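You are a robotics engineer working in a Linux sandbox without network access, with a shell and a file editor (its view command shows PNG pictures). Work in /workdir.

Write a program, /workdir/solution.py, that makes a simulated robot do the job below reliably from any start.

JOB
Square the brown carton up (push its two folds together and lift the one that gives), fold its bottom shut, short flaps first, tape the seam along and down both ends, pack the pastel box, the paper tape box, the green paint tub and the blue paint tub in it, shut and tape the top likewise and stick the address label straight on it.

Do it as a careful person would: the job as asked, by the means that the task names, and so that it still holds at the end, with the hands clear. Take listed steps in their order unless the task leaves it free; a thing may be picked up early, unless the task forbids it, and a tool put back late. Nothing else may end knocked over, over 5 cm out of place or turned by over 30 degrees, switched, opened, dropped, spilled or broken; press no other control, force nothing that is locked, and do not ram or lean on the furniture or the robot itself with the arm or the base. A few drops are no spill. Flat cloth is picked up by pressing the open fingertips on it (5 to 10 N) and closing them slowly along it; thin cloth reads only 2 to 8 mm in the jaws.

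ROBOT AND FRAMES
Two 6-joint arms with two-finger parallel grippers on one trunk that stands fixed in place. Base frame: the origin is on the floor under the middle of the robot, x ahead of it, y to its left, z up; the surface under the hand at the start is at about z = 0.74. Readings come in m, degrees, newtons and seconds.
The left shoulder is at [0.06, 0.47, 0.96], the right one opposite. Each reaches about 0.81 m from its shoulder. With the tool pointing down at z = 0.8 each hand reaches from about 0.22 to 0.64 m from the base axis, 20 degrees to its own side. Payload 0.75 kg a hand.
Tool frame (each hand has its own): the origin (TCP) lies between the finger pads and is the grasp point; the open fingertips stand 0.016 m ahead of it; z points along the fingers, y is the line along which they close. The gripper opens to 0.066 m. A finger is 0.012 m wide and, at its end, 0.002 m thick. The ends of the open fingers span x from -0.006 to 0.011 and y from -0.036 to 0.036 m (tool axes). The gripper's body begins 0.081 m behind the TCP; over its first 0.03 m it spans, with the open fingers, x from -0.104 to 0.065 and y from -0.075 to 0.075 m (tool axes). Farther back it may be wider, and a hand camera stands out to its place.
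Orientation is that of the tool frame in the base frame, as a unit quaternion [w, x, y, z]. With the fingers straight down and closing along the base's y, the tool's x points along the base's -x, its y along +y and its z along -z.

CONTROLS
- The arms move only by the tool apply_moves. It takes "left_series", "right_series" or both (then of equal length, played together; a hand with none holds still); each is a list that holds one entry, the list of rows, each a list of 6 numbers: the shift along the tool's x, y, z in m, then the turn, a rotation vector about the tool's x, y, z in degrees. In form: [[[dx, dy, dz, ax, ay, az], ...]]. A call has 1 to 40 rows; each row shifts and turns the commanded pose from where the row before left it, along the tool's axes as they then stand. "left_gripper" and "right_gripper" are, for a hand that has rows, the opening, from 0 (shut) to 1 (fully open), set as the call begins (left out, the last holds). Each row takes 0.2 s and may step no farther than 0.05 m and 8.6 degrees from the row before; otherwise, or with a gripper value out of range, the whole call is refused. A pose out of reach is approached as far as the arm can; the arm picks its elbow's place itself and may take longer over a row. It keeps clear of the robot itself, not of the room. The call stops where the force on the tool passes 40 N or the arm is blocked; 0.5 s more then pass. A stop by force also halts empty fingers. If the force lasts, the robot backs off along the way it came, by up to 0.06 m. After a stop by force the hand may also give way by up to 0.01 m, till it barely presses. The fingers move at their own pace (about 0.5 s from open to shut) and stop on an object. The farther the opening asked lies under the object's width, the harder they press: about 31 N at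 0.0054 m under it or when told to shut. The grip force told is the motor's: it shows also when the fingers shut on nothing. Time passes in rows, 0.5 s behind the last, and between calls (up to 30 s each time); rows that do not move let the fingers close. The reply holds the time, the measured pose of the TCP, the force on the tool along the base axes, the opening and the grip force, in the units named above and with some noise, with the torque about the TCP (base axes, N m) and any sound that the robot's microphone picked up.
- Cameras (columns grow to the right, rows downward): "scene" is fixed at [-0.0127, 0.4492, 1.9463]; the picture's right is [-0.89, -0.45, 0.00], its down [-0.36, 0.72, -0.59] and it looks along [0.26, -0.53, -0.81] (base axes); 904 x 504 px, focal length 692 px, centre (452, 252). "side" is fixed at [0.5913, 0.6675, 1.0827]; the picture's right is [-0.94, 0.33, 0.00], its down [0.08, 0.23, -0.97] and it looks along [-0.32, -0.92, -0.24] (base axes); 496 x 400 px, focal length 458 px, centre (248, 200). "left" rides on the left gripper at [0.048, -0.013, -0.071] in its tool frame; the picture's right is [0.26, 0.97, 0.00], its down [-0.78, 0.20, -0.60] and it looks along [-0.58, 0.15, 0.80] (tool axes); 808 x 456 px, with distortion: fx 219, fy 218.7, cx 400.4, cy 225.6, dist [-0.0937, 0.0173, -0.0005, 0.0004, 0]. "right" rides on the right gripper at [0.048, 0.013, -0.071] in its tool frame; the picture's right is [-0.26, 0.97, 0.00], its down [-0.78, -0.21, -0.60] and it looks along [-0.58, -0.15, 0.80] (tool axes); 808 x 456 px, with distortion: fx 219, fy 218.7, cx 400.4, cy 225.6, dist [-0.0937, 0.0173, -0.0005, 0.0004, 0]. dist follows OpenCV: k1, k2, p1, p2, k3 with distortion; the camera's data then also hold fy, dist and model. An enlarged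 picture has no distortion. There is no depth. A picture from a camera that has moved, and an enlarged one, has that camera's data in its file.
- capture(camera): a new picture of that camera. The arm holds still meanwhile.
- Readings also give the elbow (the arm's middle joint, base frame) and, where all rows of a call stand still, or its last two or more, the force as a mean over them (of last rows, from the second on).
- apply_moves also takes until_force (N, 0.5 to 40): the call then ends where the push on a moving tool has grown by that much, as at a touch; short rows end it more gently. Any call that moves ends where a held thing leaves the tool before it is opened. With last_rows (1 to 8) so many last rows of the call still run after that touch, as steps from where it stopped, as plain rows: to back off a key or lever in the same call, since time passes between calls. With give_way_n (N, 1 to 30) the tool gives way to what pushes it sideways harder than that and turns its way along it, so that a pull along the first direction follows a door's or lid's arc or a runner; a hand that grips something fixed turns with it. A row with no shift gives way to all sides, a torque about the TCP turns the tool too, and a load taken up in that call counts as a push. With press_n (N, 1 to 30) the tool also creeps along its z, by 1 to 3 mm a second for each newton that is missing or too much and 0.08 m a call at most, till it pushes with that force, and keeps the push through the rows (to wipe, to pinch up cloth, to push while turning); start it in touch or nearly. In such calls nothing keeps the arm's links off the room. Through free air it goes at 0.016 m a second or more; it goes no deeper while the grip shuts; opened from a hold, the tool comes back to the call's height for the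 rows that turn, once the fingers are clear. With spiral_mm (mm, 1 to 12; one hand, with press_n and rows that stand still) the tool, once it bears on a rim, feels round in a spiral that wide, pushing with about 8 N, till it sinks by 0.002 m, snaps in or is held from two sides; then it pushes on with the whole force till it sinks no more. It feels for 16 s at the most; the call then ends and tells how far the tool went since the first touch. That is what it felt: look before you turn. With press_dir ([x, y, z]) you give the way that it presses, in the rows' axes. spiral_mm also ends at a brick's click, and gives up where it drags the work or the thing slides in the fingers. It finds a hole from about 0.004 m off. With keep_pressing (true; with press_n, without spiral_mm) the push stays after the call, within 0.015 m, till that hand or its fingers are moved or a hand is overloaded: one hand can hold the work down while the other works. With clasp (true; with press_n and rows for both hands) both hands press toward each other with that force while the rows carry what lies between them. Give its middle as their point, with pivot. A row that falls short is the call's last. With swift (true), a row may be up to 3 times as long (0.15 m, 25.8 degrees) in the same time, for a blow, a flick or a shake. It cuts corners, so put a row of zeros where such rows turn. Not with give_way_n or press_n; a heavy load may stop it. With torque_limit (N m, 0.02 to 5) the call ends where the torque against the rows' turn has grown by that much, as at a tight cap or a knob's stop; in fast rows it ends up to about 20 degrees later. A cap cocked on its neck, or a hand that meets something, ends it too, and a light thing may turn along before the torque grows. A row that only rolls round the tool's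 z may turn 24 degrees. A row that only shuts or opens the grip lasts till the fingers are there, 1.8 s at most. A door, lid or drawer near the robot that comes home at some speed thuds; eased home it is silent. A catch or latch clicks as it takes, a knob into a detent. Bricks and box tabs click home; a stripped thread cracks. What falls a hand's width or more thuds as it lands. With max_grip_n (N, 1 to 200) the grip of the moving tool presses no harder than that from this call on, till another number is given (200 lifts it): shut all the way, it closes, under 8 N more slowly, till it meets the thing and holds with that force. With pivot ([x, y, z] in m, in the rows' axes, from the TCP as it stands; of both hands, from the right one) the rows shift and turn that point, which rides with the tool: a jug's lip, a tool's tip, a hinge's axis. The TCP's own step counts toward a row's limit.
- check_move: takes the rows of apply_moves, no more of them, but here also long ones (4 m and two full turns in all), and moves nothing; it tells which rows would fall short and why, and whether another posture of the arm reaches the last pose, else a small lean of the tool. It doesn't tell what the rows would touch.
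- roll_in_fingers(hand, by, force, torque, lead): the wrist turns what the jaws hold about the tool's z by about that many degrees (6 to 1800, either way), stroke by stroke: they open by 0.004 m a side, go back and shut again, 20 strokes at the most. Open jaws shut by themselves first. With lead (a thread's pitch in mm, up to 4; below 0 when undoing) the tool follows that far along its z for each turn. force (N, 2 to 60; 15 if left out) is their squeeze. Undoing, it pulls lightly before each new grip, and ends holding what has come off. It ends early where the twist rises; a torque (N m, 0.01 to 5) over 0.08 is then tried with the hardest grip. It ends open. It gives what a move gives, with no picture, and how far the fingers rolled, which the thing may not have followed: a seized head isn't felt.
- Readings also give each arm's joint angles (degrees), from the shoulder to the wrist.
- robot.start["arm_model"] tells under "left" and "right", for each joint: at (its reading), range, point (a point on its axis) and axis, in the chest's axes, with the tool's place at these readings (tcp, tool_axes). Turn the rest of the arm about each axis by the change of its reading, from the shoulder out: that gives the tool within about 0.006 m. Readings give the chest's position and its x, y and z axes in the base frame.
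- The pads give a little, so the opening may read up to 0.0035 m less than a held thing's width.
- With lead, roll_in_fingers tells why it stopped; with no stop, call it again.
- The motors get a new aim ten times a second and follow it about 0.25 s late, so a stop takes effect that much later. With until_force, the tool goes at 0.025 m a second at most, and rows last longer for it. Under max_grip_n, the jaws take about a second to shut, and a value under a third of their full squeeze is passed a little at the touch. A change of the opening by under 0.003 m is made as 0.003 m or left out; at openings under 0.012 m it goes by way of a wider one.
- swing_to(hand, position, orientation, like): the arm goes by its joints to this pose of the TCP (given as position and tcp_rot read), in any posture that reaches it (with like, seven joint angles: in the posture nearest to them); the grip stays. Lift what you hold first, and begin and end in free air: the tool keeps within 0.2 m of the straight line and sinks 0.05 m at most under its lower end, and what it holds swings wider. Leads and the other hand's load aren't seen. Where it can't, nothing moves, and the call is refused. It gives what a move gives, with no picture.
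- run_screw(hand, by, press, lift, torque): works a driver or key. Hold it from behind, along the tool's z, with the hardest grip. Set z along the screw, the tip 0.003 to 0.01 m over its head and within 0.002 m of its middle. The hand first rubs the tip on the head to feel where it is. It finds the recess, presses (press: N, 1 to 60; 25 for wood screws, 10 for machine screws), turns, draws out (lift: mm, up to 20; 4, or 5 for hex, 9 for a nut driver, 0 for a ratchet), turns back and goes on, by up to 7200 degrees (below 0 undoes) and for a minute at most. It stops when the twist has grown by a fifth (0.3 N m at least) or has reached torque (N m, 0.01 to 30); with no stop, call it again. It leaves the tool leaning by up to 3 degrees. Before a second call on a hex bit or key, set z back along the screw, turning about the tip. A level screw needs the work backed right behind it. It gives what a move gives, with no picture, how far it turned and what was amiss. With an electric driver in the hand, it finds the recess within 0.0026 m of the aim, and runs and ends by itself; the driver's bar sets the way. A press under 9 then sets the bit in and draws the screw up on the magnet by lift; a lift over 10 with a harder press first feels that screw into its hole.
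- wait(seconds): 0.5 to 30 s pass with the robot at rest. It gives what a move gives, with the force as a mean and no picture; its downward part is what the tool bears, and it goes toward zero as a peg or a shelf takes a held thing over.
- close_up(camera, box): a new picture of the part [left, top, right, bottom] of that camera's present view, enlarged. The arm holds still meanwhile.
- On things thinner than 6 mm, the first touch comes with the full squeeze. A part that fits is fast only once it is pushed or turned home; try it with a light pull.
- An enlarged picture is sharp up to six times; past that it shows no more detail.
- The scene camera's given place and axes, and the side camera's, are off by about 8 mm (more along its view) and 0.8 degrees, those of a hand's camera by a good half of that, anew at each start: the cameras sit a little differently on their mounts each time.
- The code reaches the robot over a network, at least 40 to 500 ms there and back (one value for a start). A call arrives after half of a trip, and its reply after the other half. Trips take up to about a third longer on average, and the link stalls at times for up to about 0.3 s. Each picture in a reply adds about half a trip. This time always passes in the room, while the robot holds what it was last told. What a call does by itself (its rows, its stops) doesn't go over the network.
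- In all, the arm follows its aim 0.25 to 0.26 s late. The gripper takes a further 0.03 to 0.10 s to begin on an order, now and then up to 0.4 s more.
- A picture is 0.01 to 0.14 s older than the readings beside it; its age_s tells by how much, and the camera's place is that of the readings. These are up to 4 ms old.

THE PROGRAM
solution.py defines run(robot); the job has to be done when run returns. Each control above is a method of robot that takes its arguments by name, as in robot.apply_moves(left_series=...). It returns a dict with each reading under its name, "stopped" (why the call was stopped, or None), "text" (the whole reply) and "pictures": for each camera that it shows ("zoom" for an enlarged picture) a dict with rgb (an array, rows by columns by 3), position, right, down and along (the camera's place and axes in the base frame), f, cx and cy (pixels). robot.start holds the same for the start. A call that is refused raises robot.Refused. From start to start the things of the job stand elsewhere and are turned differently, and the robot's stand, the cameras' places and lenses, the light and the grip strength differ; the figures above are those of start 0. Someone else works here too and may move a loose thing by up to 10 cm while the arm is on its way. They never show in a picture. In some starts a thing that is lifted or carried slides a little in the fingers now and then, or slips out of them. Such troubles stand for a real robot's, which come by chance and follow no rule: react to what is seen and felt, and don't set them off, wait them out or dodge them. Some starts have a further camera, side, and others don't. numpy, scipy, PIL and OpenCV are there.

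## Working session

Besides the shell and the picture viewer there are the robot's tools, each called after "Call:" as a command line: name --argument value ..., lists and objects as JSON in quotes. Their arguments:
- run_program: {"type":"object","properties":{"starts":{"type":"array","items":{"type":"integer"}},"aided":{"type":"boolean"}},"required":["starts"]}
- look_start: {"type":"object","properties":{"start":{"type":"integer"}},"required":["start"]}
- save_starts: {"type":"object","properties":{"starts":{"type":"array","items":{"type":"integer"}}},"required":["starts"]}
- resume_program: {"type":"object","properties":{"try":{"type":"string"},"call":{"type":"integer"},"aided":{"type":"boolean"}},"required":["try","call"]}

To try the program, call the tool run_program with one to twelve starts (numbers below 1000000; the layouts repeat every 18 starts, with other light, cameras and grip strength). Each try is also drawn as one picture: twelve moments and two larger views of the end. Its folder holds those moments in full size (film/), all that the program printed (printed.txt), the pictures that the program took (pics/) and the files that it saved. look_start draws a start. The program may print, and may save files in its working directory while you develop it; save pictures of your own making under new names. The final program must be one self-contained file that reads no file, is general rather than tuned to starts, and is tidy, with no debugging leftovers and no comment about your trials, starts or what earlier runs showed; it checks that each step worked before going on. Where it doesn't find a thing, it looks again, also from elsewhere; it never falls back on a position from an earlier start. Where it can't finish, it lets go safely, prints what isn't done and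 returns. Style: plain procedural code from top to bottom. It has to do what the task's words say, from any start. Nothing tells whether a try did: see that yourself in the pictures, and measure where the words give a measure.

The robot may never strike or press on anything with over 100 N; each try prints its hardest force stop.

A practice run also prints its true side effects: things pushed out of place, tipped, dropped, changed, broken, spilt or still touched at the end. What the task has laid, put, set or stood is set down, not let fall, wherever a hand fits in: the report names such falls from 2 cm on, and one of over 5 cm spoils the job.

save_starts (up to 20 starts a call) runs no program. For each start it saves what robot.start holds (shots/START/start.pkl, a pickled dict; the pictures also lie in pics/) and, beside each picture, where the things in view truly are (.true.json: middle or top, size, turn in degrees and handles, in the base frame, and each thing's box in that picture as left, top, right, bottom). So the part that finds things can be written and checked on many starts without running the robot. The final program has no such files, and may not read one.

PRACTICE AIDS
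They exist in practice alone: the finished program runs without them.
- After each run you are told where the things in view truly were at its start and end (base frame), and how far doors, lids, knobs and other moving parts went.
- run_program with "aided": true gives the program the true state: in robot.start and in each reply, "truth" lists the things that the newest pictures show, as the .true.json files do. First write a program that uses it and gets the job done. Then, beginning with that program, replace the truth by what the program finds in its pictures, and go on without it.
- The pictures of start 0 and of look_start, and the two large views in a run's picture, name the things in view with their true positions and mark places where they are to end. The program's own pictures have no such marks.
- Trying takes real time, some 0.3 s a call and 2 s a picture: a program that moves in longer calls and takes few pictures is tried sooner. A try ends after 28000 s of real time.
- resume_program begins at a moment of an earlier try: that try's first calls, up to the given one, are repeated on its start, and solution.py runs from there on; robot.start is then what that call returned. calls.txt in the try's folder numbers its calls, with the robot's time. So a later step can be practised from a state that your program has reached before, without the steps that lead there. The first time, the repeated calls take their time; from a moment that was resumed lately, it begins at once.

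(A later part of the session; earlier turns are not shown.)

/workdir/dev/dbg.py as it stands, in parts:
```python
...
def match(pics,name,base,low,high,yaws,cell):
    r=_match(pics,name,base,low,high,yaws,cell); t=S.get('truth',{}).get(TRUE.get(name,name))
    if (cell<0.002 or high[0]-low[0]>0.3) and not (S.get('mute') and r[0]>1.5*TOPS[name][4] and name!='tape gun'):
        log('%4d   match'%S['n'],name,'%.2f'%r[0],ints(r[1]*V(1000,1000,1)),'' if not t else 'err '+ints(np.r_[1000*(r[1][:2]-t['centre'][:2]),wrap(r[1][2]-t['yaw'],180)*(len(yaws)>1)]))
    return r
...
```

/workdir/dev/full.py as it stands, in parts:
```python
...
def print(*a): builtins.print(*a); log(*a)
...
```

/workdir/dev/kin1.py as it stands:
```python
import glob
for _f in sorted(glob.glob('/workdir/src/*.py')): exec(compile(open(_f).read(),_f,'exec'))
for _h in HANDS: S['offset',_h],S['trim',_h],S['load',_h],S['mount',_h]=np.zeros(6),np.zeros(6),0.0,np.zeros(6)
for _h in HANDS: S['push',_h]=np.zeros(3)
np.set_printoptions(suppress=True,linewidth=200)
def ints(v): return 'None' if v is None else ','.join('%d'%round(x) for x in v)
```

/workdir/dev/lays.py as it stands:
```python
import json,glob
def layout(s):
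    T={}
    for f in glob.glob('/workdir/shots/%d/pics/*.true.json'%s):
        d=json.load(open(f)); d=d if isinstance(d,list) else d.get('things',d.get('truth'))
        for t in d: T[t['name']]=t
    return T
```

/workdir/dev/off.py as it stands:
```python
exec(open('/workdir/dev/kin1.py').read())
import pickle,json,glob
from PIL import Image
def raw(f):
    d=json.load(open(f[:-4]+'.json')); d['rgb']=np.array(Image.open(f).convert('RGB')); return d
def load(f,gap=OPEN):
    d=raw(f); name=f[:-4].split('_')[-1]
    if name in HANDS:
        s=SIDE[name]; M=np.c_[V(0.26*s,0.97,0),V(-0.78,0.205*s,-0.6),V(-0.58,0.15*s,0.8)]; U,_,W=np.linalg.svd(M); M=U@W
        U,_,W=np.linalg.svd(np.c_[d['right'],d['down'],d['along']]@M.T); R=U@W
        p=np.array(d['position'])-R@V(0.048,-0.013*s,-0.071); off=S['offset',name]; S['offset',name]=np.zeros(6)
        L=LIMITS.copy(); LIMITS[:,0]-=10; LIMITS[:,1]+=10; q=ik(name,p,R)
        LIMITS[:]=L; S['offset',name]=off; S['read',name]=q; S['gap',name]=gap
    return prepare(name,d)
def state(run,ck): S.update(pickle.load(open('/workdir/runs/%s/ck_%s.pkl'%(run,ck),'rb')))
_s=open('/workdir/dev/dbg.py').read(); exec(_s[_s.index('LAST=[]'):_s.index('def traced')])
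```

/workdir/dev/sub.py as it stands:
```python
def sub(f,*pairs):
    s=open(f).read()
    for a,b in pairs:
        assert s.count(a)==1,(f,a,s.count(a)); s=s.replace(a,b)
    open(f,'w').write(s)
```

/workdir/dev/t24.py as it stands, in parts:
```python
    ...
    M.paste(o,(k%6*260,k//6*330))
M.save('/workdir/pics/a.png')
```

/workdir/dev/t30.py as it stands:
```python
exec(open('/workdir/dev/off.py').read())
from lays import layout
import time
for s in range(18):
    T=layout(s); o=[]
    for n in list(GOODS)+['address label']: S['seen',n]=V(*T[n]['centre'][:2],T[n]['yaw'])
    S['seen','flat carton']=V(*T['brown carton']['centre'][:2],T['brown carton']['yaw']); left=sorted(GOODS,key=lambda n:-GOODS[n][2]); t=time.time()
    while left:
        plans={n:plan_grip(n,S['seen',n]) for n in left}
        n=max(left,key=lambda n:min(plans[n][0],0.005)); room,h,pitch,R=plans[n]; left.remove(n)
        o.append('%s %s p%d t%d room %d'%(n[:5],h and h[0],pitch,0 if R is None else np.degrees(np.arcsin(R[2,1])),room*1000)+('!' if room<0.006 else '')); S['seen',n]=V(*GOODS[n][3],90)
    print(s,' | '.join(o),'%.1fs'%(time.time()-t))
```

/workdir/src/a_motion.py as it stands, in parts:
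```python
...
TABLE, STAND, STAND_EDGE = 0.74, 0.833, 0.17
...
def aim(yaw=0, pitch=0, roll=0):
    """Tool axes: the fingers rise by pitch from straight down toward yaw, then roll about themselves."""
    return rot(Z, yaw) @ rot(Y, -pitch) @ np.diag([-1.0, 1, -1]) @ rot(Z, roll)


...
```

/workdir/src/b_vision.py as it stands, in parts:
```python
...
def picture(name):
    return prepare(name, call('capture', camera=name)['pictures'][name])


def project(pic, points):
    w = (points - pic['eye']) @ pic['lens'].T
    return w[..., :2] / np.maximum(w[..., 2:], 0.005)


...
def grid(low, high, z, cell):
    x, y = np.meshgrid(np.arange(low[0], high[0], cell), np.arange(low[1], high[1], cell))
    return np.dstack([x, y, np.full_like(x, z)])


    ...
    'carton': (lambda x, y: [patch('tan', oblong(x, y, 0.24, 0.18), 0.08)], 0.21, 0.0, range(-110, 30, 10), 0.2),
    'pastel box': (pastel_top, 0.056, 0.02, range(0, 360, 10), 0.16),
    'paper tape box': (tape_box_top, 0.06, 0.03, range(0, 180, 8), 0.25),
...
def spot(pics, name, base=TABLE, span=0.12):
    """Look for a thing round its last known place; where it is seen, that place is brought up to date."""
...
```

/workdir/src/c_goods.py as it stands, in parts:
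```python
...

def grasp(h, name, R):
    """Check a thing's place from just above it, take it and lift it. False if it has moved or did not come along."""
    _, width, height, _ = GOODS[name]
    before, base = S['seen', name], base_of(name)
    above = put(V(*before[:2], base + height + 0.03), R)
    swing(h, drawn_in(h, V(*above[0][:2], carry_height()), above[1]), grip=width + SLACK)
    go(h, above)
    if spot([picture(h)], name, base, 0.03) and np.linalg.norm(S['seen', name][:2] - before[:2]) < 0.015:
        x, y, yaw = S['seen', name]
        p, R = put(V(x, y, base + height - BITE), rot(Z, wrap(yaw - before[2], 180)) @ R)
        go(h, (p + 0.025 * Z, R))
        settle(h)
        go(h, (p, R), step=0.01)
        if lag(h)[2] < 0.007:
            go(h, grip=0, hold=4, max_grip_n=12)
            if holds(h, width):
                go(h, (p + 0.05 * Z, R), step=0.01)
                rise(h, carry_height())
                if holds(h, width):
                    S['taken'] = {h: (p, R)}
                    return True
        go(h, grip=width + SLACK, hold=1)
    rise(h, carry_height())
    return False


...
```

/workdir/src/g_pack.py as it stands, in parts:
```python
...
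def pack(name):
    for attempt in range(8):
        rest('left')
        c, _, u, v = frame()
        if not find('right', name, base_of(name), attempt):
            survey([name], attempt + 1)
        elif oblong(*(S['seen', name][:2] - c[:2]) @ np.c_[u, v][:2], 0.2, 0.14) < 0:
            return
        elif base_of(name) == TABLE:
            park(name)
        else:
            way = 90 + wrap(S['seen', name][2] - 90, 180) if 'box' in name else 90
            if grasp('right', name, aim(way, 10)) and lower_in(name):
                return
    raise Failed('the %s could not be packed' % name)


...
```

```bash
cd /workdir; sed -i "s/S\['seen','flat carton'\]=V(\*T\['brown carton'\]\['centre'\]\[:2\],T\['brown carton'\]\['yaw'\])/S['seen','flat carton']=V(*T['brown carton']['centre'][:2],T['brown carton']['yaw']) if 'brown carton' in T else V(0.4,-0.3,-90)/" dev/t30.py; python3 dev/t30.py | grep '!\|room [0-6] '; cat > dev/t31.py <<'E'
exec(open('/workdir/dev/off.py').read())
state('087_start38',1); ims=[]
for f in sorted(glob.glob('runs/087_start38/pics/*_left.png'),key=lambda f:int(f.split('/')[-1].split('_')[0]))[16:34]:
    p=load(f); g=grid((0.42,-0.03),(0.55,0.09),TABLE+0.02,0.0008)
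    im=cv2.remap(p['rgb'],np.float32(project(p,g)),None,cv2.INTER_LINEAR); im=np.uint8(np.clip(im,0,255))
    s,at=match([p],'pastel box',TABLE,(0.46,0.01),(0.5,0.05),range(-20,10,3),0.002); cv2.putText(im,'%s %.2f'%(f.split('/')[-1][:3],s),(2,12),0,0.45,(255,0,0)); ims.append(im)
Image.fromarray(np.vstack([np.hstack(ims[:8]),np.hstack((ims[8:]+ims)[:8])])).save('pics/a.png')
E
python3 dev/t31.py
```

```text
11 green r p-10 t0 room 9 | blue  l p0 t0 room 34 | paste r p0 t0 room 28 | paper r p0 t-6 room -11! 0.4s
12 green l p0 t0 room 29 | blue  l p-10 t0 room 9 | paste l p0 t0 room 24 | paper l p-25 t6 room 2! 0.5s
17 green l p0 t0 room 40 | blue  l p0 t0 room 41 | paper l p0 t0 room 14 | paste r p35 t-6 room 6 0.3s
```

View /workdir/pics/a.png

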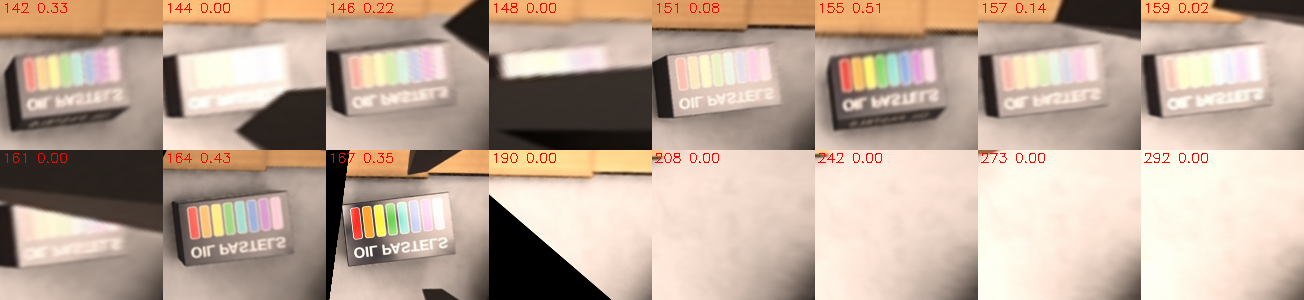

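```bash
cd /workdir; cat > /tmp/e.py <<'E'
exec(open('/workdir/dev/sub.py').read())
sub('src/c_goods.py',
('''def grasp(h, name, R):
    """Check a thing's place from just above it, take it and lift it. False if it has moved or did not come along."""''',
'''def grasp(h, name, R, attempt):
    """Check a thing's place from just above it, take it and lift it. False if it has moved or did not come along.

    Glare may spoil this one view each time, so later attempts make do with the look that went just before."""'''),
("if spot([picture(h)], name, base, 0.03) and np","if (spot([picture(h)], name, base, 0.03) or attempt > 2) and np"),
("grasp(h, name, R):\n            continue","grasp(h, name, R, attempt):\n            continue"))
sub('src/g_pack.py',("aim(way, 10)) and","aim(way, 10), attempt) and"))
E
python3 /tmp/e.py; for s in 38 49 41 42; do echo $s; grep "address label" runs/087_start$s/log.txt | head -1; sed -n '/== 11/,$p' runs/087_start$s/log.txt | cut -c1-170 | grep -v "^ *[BT] \|END\|MARK\|see_cart\|fit"; done
```

```text
38
 651   match address label 0.22 498,191,-158 err -35,26,-16
== 11 stick the label on
 651   match address label 0.22 498,191,-158 err -35,26,-16
 661   match address label 0.21 626,279,-43 err 177,39,-54
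 663   match address label 0.19 640,243,-107 err 191,3,62
 674   match address label 0.24 520,210,-22 err 71,-30,-33
Stopped, as the left arm cannot reach [0.44  0.249 0.951]. Not done: stick the label on.
 679   label end 449,240,784 yaw -169.0 tilt 76 [0.74, 0.827] in tool -182,-58,263 on box -85,373,-8 -50 gap 65.40 lag 0,0,-3
49
 525   match address label 0.20 478,40,-27 err 44,-60,8
== 11 stick the label on
 525   match address label 0.20 478,40,-27 err 44,-60,8
 527   match address label 0.24 428,125,-130 err 21,73,1
 540   match address label 0.24 378,76,-133 err -22,-32,1
 552   match address label 0.25 480,200,-34 err 80,92,-80
 554   match address label 0.19 522,295,-72 err 122,187,62
 567   match address label 0.23 513,242,-158 err 113,134,-24
Stopped, as the address label could not be taken. Not done: stick the label on.
 579   label end 400,108,740 yaw -134.0 tilt 180 [0.74, 0.741] in tool -184,-204,309 on box -66,235,-52 -15 gap 65.80 lag 1,1,2
41
 534   match address label 0.25 564,127,-94 err 0,-6,0
== 11 stick the label on
 534   match address label 0.25 564,127,-94 err 0,-6,0
 541   label off 479,136,951 yaw -94.0 tilt 30 [0.93, 0.972] in tool 12,-5,42 on box -7,299,159 25 gap 0.30 lag 0,0,1
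 585   label end 373,-105,845 yaw -119.0 tilt 0 [0.844, 0.845] in tool -228,-411,208 on box 15,37,53 -0 gap 65.90 lag -1,0,1
42
== 11 stick the label on
 525   label off 473,89,948 yaw -91.0 tilt 30 [0.927, 0.97] in tool 11,-7,41 on box 13,252,156 28 gap 0.40 lag 1,1,0
 568   label end 371,-101,845 yaw -118.0 tilt 0 [0.844, 0.845] in tool -222,-417,200 on box 15,36,53 0 gap 65.90 lag 1,5,-4
```

```bash
cd /workdir; for s in 38 49; do ls runs/087_start$s/pics/*.png | xargs -n1 basename | sort -n | tail -32 | head -14 | tr '\n' ' '; echo; done; sed -n '506,528p' runs/087_start49/calls.txt | awk '{printf "%s %s %s; ",$1,$2,$4}'; echo; python3 - <<'E'
import pickle,numpy as np
for s in (38,49,41,42):
    S=pickle.load(open('/workdir/runs/087_start%d/ck_11.pkl'%s,'rb')); print(s,np.round(S['offset','left'],1),np.round(S['mount','left'],1),np.round(S['seen','address label'],3),S['truth'].get('address label',{}).get('centre'))
E
```

```text
526_right.png 529_right.png 546_right.png 549_right.png 566_left.png 567_right.png 568_scene.png 569_zoom.png 604_left.png 605_right.png 606_scene.png 621_left.png 622_right.png 623_scene.png 
400_right.png 414_right.png 417_right.png 435_right.png 438_right.png 455_left.png 456_right.png 457_scene.png 458_zoom.png 481_left.png 482_right.png 483_scene.png 497_left.png 498_right.png 
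506 1357.9 capture; 507 1360.0 apply_moves; 508 1363.2 apply_moves; 509 1364.7 apply_moves; 510 1367.3 apply_moves; 511 1367.4 capture; 512 1369.1 apply_moves; 513 1369.2 capture; 514 1373.2 apply_moves; 515 1375.7 apply_moves; 516 1377.1 apply_moves; 517 1378.5 apply_moves; 518 1380.0 apply_moves; 519 1382.4 apply_moves; 520 1384.6 apply_moves; 521 1389.2 apply_moves; 522 1392.3 apply_moves; 523 1393.7 apply_moves; 524 1397.5 apply_moves; 525 1397.6 capture; 526 1401.7 apply_moves; 527 1401.8 capture; 528 1409.2 apply_moves; 
38 [ 0.3 -0.   0.  -1.9  1.7  1.2] [ -0.8  -0.   -0.  -11.9   0.8  16.6] [  0.591   0.101 -60.   ] [0.595, 0.096, 0.815]
49 [ 0.7 -0.3  0.6 -2.3 -0.9  3.2] [-0.1  0.  -0.   4.3  0.5  3.5] [ 4.89e-01  7.10e-02 -1.08e+02] [0.488, 0.072, 0.815]
41 [-0.4 -0.1  0.7  2.6 -2.8  1.8] [-0.5 -0.3 -0.   1.1  2.9  3.9] [  0.564   0.128 -96.   ] [0.564, 0.133, 0.815]
42 [ 0.4 -0.6  0.6  0.  -2.2 -3.2] [-0.3 -0.   0.  -2.3 -0.1  9.1] [ 5.58e-01  8.00e-02 -9.00e+01] [0.555, 0.085, 0.815]
```

```bash
cd /workdir; cat > dev/mont.py <<'E'
#!/usr/bin/env python3
"""mont.py cols width files...: montage -> pics/a.png"""
import sys
from PIL import Image, ImageDraw
cols,W=int(sys.argv[1]),int(sys.argv[2]); fs=sys.argv[3:]; H=W*9//16
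M=Image.new('RGB',(W*cols,H*((len(fs)+cols-1)//cols)))
for k,f in enumerate(fs):
    im=Image.open(f).convert('RGB'); im.thumbnail((W,H),Image.LANCZOS); d=ImageDraw.Draw(im); d.rectangle([0,0,60,11],fill='black'); d.text((2,0),f.split('/')[-1][:-4],fill='yellow'); M.paste(im,(k%cols*W,k//cols*H))
M.save('/workdir/pics/a.png')
E
A=$(ls runs/087_start38/pics/*_left.png | awk -F/ '{split($NF,a,"_"); if(a[1]+0>700) print a[1],$0}' | sort -n | head -4 | cut -d' ' -f2); B=$(ls runs/087_start49/pics/*_left.png | awk -F/ '{split($NF,a,"_"); if(a[1]+0>560) print a[1],$0}' | sort -n | head -8 | cut -d' ' -f2); echo $A $B; ls runs/087_start38/pics/*.png | xargs -n1 basename | sort -n | tail -16 | tr '\n' ' '; echo;  ls runs/087_start49/pics/*.png | xargs -n1 basename | sort -n | tail -18 | tr '\n' ' '
```

```text
runs/087_start38/pics/704_left.png runs/087_start38/pics/706_left.png runs/087_start38/pics/717_left.png runs/087_start38/pics/719_left.png runs/087_start49/pics/564_left.png runs/087_start49/pics/566_left.png runs/087_start49/pics/578_left.png runs/087_start49/pics/580_left.png runs/087_start49/pics/592_left.png runs/087_start49/pics/594_left.png runs/087_start49/pics/606_left.png runs/087_start49/pics/608_left.png
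635_left.png 636_scene.png 677_left.png 678_right.png 679_scene.png 682_left.png 683_right.png 684_scene.png 689_left.png 691_left.png 704_left.png 706_left.png 717_left.png 719_left.png 730_left.png 732_left.png 
499_scene.png 502_right.png 509_right.png 511_left.png 512_scene.png 557_left.png 558_right.png 559_scene.png 564_left.png 566_left.png 578_left.png 580_left.png 592_left.png 594_left.png 606_left.png 608_left.png 621_left.png 623_left.png 
```

```bash
cd /workdir; python3 dev/mont.py 3 480 runs/087_start38/pics/{689,691,706}_left.png runs/087_start49/pics/{564,566,580}_left.png
```

```text
(no output)
```

View /workdir/pics/a.png

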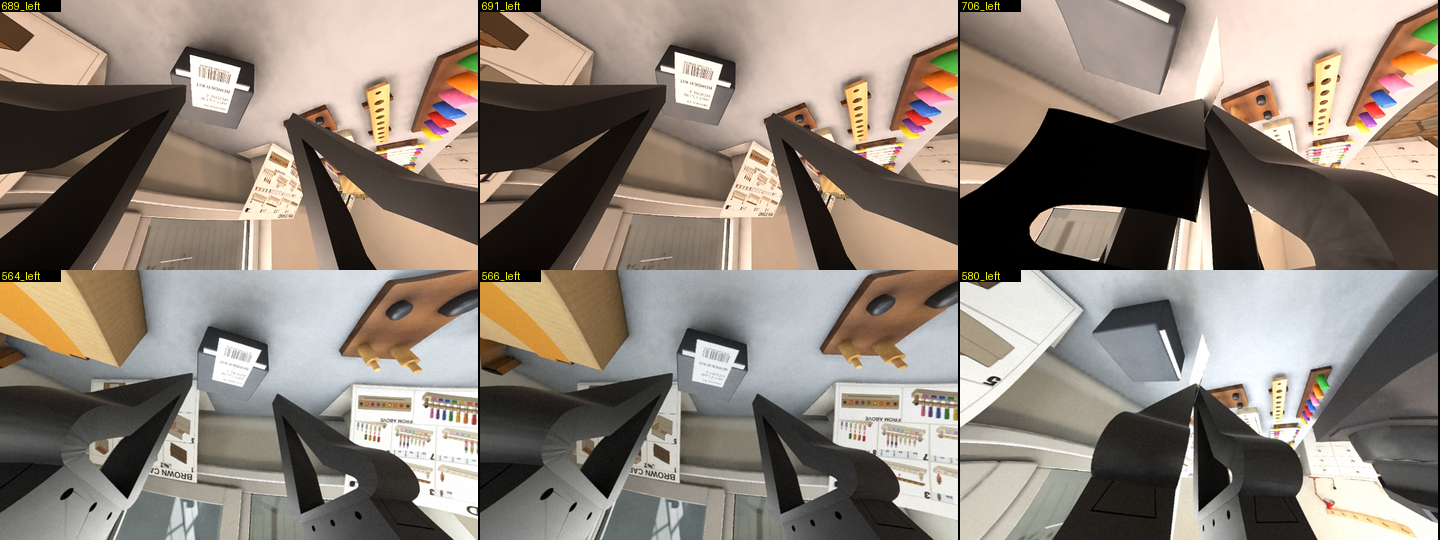

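```bash
cd /workdir && cat src/g_pack.py && cat src/h_run.py
```

```text
# ------------------------------------------------------------------ packing

# Each thing's place in the carton: along and across the seam, the height that it stands on, and the hand's tilt.
PACKING = {
    'pastel box': (0.059, 0.016, 0.750, 22),
    'paper tape box': (-0.002, 0.016, 0.7436, 0),
    'green paint tub': (-0.002, 0.040, 0.7736, 0),
    'blue paint tub': (-0.002, -0.008, 0.7736, 0),
}


def lower_in(name):
    """Set what the right hand holds into the carton. False if it was lost on the way."""
    c, yaw, u, v = frame()
    (_, width, height, _), (along, across, base, tilt) = GOODS[name], PACKING[name]
    R, point = rot(v, -tilt) @ aim(yaw + 90, 10), c + along * u + across * v
    low = base + (height - BITE) * cs(tilt)[0] + width / 2 * cs(tilt)[1]
    at = lambda z: put(V(*point[:2], z), R)
    swing('right', at(0.97))
    go('right', at(low + 0.1))
    settle('right')
    if not holds('right', width):
        release('right', width + 0.008)
        go('right', at(0.97))
        return False
    go('right', at(low + 0.02), step=0.012)
    go('right', at(low), step=0.004)
    release('right', width + 0.008)
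    go('right', at(low + 0.02), step=0.007)
    go('right', at(0.97), step=0.015)
    S['seen', name] = V(*point[:2], yaw + 90)
    return True


def pack(name):
    for attempt in range(8):
        rest('left')
        c, _, u, v = frame()
        if not find('right', name, base_of(name), attempt):
            survey([name], attempt + 1)
        elif oblong(*(S['seen', name][:2] - c[:2]) @ np.c_[u, v][:2], 0.2, 0.14) < 0:
            return
        elif base_of(name) == TABLE:
            park(name)
        else:
            way = 90 + wrap(S['seen', name][2] - 90, 180) if 'box' in name else 90
            if grasp('right', name, aim(way, 10), attempt) and lower_in(name):
                return
    raise Failed('the %s could not be packed' % name)


def pack_all():
    for name in PACKING:
        pack(name)
    S['long'] = find_carton(0, S['long']).min()


# ---------------------------------------------------------------- the label

def take_label():
    """Pinch the end that stands out over the feeder and draw the label off. Gives the hand's axes in the label's."""
    for attempt in range(5):
        rise('left', 1.0)
        for _ in range(2):
            x, y, yaw = S['seen', 'address label']
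            seen = spot([look_at('left', V(x, y, 0.815) - 0.02 * axes(yaw + 90)[0], 0.13, yaw + 90 - 15 * attempt, 25)], 'address label')
        if not seen:
            survey(['address label'], attempt)
            continue
        x, y, yaw = S['seen', 'address label']
        w = axes(yaw + 90)[0]
        askew = np.clip(-108 - yaw, -20, 12)
        R, end = rot(Z, yaw + 90) @ rot(Y, 22) @ aim(askew, 90, 90), V(x, y, 0.815) - 0.029 * w
        back = -0.04 * axes(yaw + 90 + askew)[0]
        swing('left', put(end + back + 0.13 * Z, R), grip=0.03)
        go('left', put(end + back + 0.005 * Z, R))
        settle('left')
        go('left', put(end, R), step=0.008)
        go('left', grip=0, hold=3, max_grip_n=200)
        go('left', put(end - 0.03 * w + 0.005 * Z, R), put(end - 0.07 * w + 0.02 * Z, R), step=0.005)
        go('left', put(end - 0.08 * w + 0.15 * Z, R), step=0.015)
        if S['gap', 'left'] > 0.0002:
            return rot(Y, 35) @ aim(askew, 90, 90)
    raise Failed('the address label could not be taken')


def dab(point, R):
    go('right', put(point + 0.012 * Z, R, LOW))
    go('right', put(point, R, LOW), step=0.004)
    S['push', 'right'] = -6 * Z
    go('right', hold=2)


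def ease_off():
    S['push', 'right'] = 0 * Z
    shift('right', 0.012 * Z, step=0.006)


def stick_label():
    """Lay the label's free end on the lid beside the seam, hold that down, let go and press the rest."""
    rest('right')
    held = take_label()
    find_carton(95, 90, ('right',))
    c, yaw, u, v = frame()
    middle, R, press = c + LID * Z + 0.02 * u + 0.036 * v, rot(Z, yaw) @ held, aim(yaw + 90, 15)
    at = lambda up, back=0.0: put(middle + (0.045 - back - np.sqrt(0.074 ** 2 - (1.05 * up) ** 2)) * u + up * Z, R)
    swing('left', (at(0.052)[0] + 0.05 * Z, R))
    go('left', (at(0.052)[0] + 0.012 * Z, R))
    settle('left')
    go('left', *[at(up) for up in (0.05, 0.042, 0.035, 0.028)], step=0.004)
    swing('right', put(middle + 0.03 * u + 0.08 * Z, press, LOW), grip=0)
    settle('right')
    dab(middle + 0.03 * u, press)
    go('left', grip=0.008, hold=2)
    go('left', at(0.032, 0.03), step=0.005)
    go('left', (at(0.032, 0.06)[0] + 0.06 * Z, R))
    ease_off()
    for along in (0.012, -0.005, -0.022, -0.037):
        dab(middle + along * u, press)
        ease_off()
    rest('right', 'left')
    S['seen', 'stuck label'] = V(*middle[:2], yaw)
    if not any(find('right', 'stuck label', c[2] + LID, attempt) for attempt in range(3)):
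        raise Failed('the label is not seen on the lid')
    if abs(wrap(S['seen', 'stuck label'][2] - yaw, 180)) > 8:
        raise Failed('the label sits askew')
# ------------------------------------------------------------------ the job

STEPS = [
    ('look the table over', get_ready),
    ('set the goods aside', clear_table),
    ('square the carton up', square_up),
    ('stand it bottom up', stand_up),
    ('fold the bottom shut', fold_shut),
    ('tape the bottom', tape_seam),
    ('turn the carton over', flip),
    ('open its top wide', splay),
    ('pack the goods', pack_all),
    ('fold the top shut', fold_shut),
    ('tape the top', tape_seam),
    ('stick the label on', stick_label),
]


def let_go():
    """Put back whatever is held and take the hands away."""
    S['push', 'left'] = S['push', 'right'] = 0 * Z
    if S['load', 'right']:
        rise('right', 1.2)
        lay_gun()
    if S['taken']:
        move({h: [drawn_in(h, V(*p[:2], goal(h)[0][2]), R), (p, R)] for h, (p, R) in S['taken'].items()}, step=0.01)
    set_jaws(OPEN)
    rest('right', 'left')


def run(robot):
    begin(robot)
    for k, (_, step) in enumerate(STEPS):
        try:
            step()
        except (Failed, robot.Refused) as reason:
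            print('Stopped, as %s. Not done: %s.' % (reason, '; '.join(name for name, _ in STEPS[k:])))
            break
    try:
        let_go()
    except (Failed, robot.Refused) as reason:
        print('The hands are not clear, as %s.' % reason)
```

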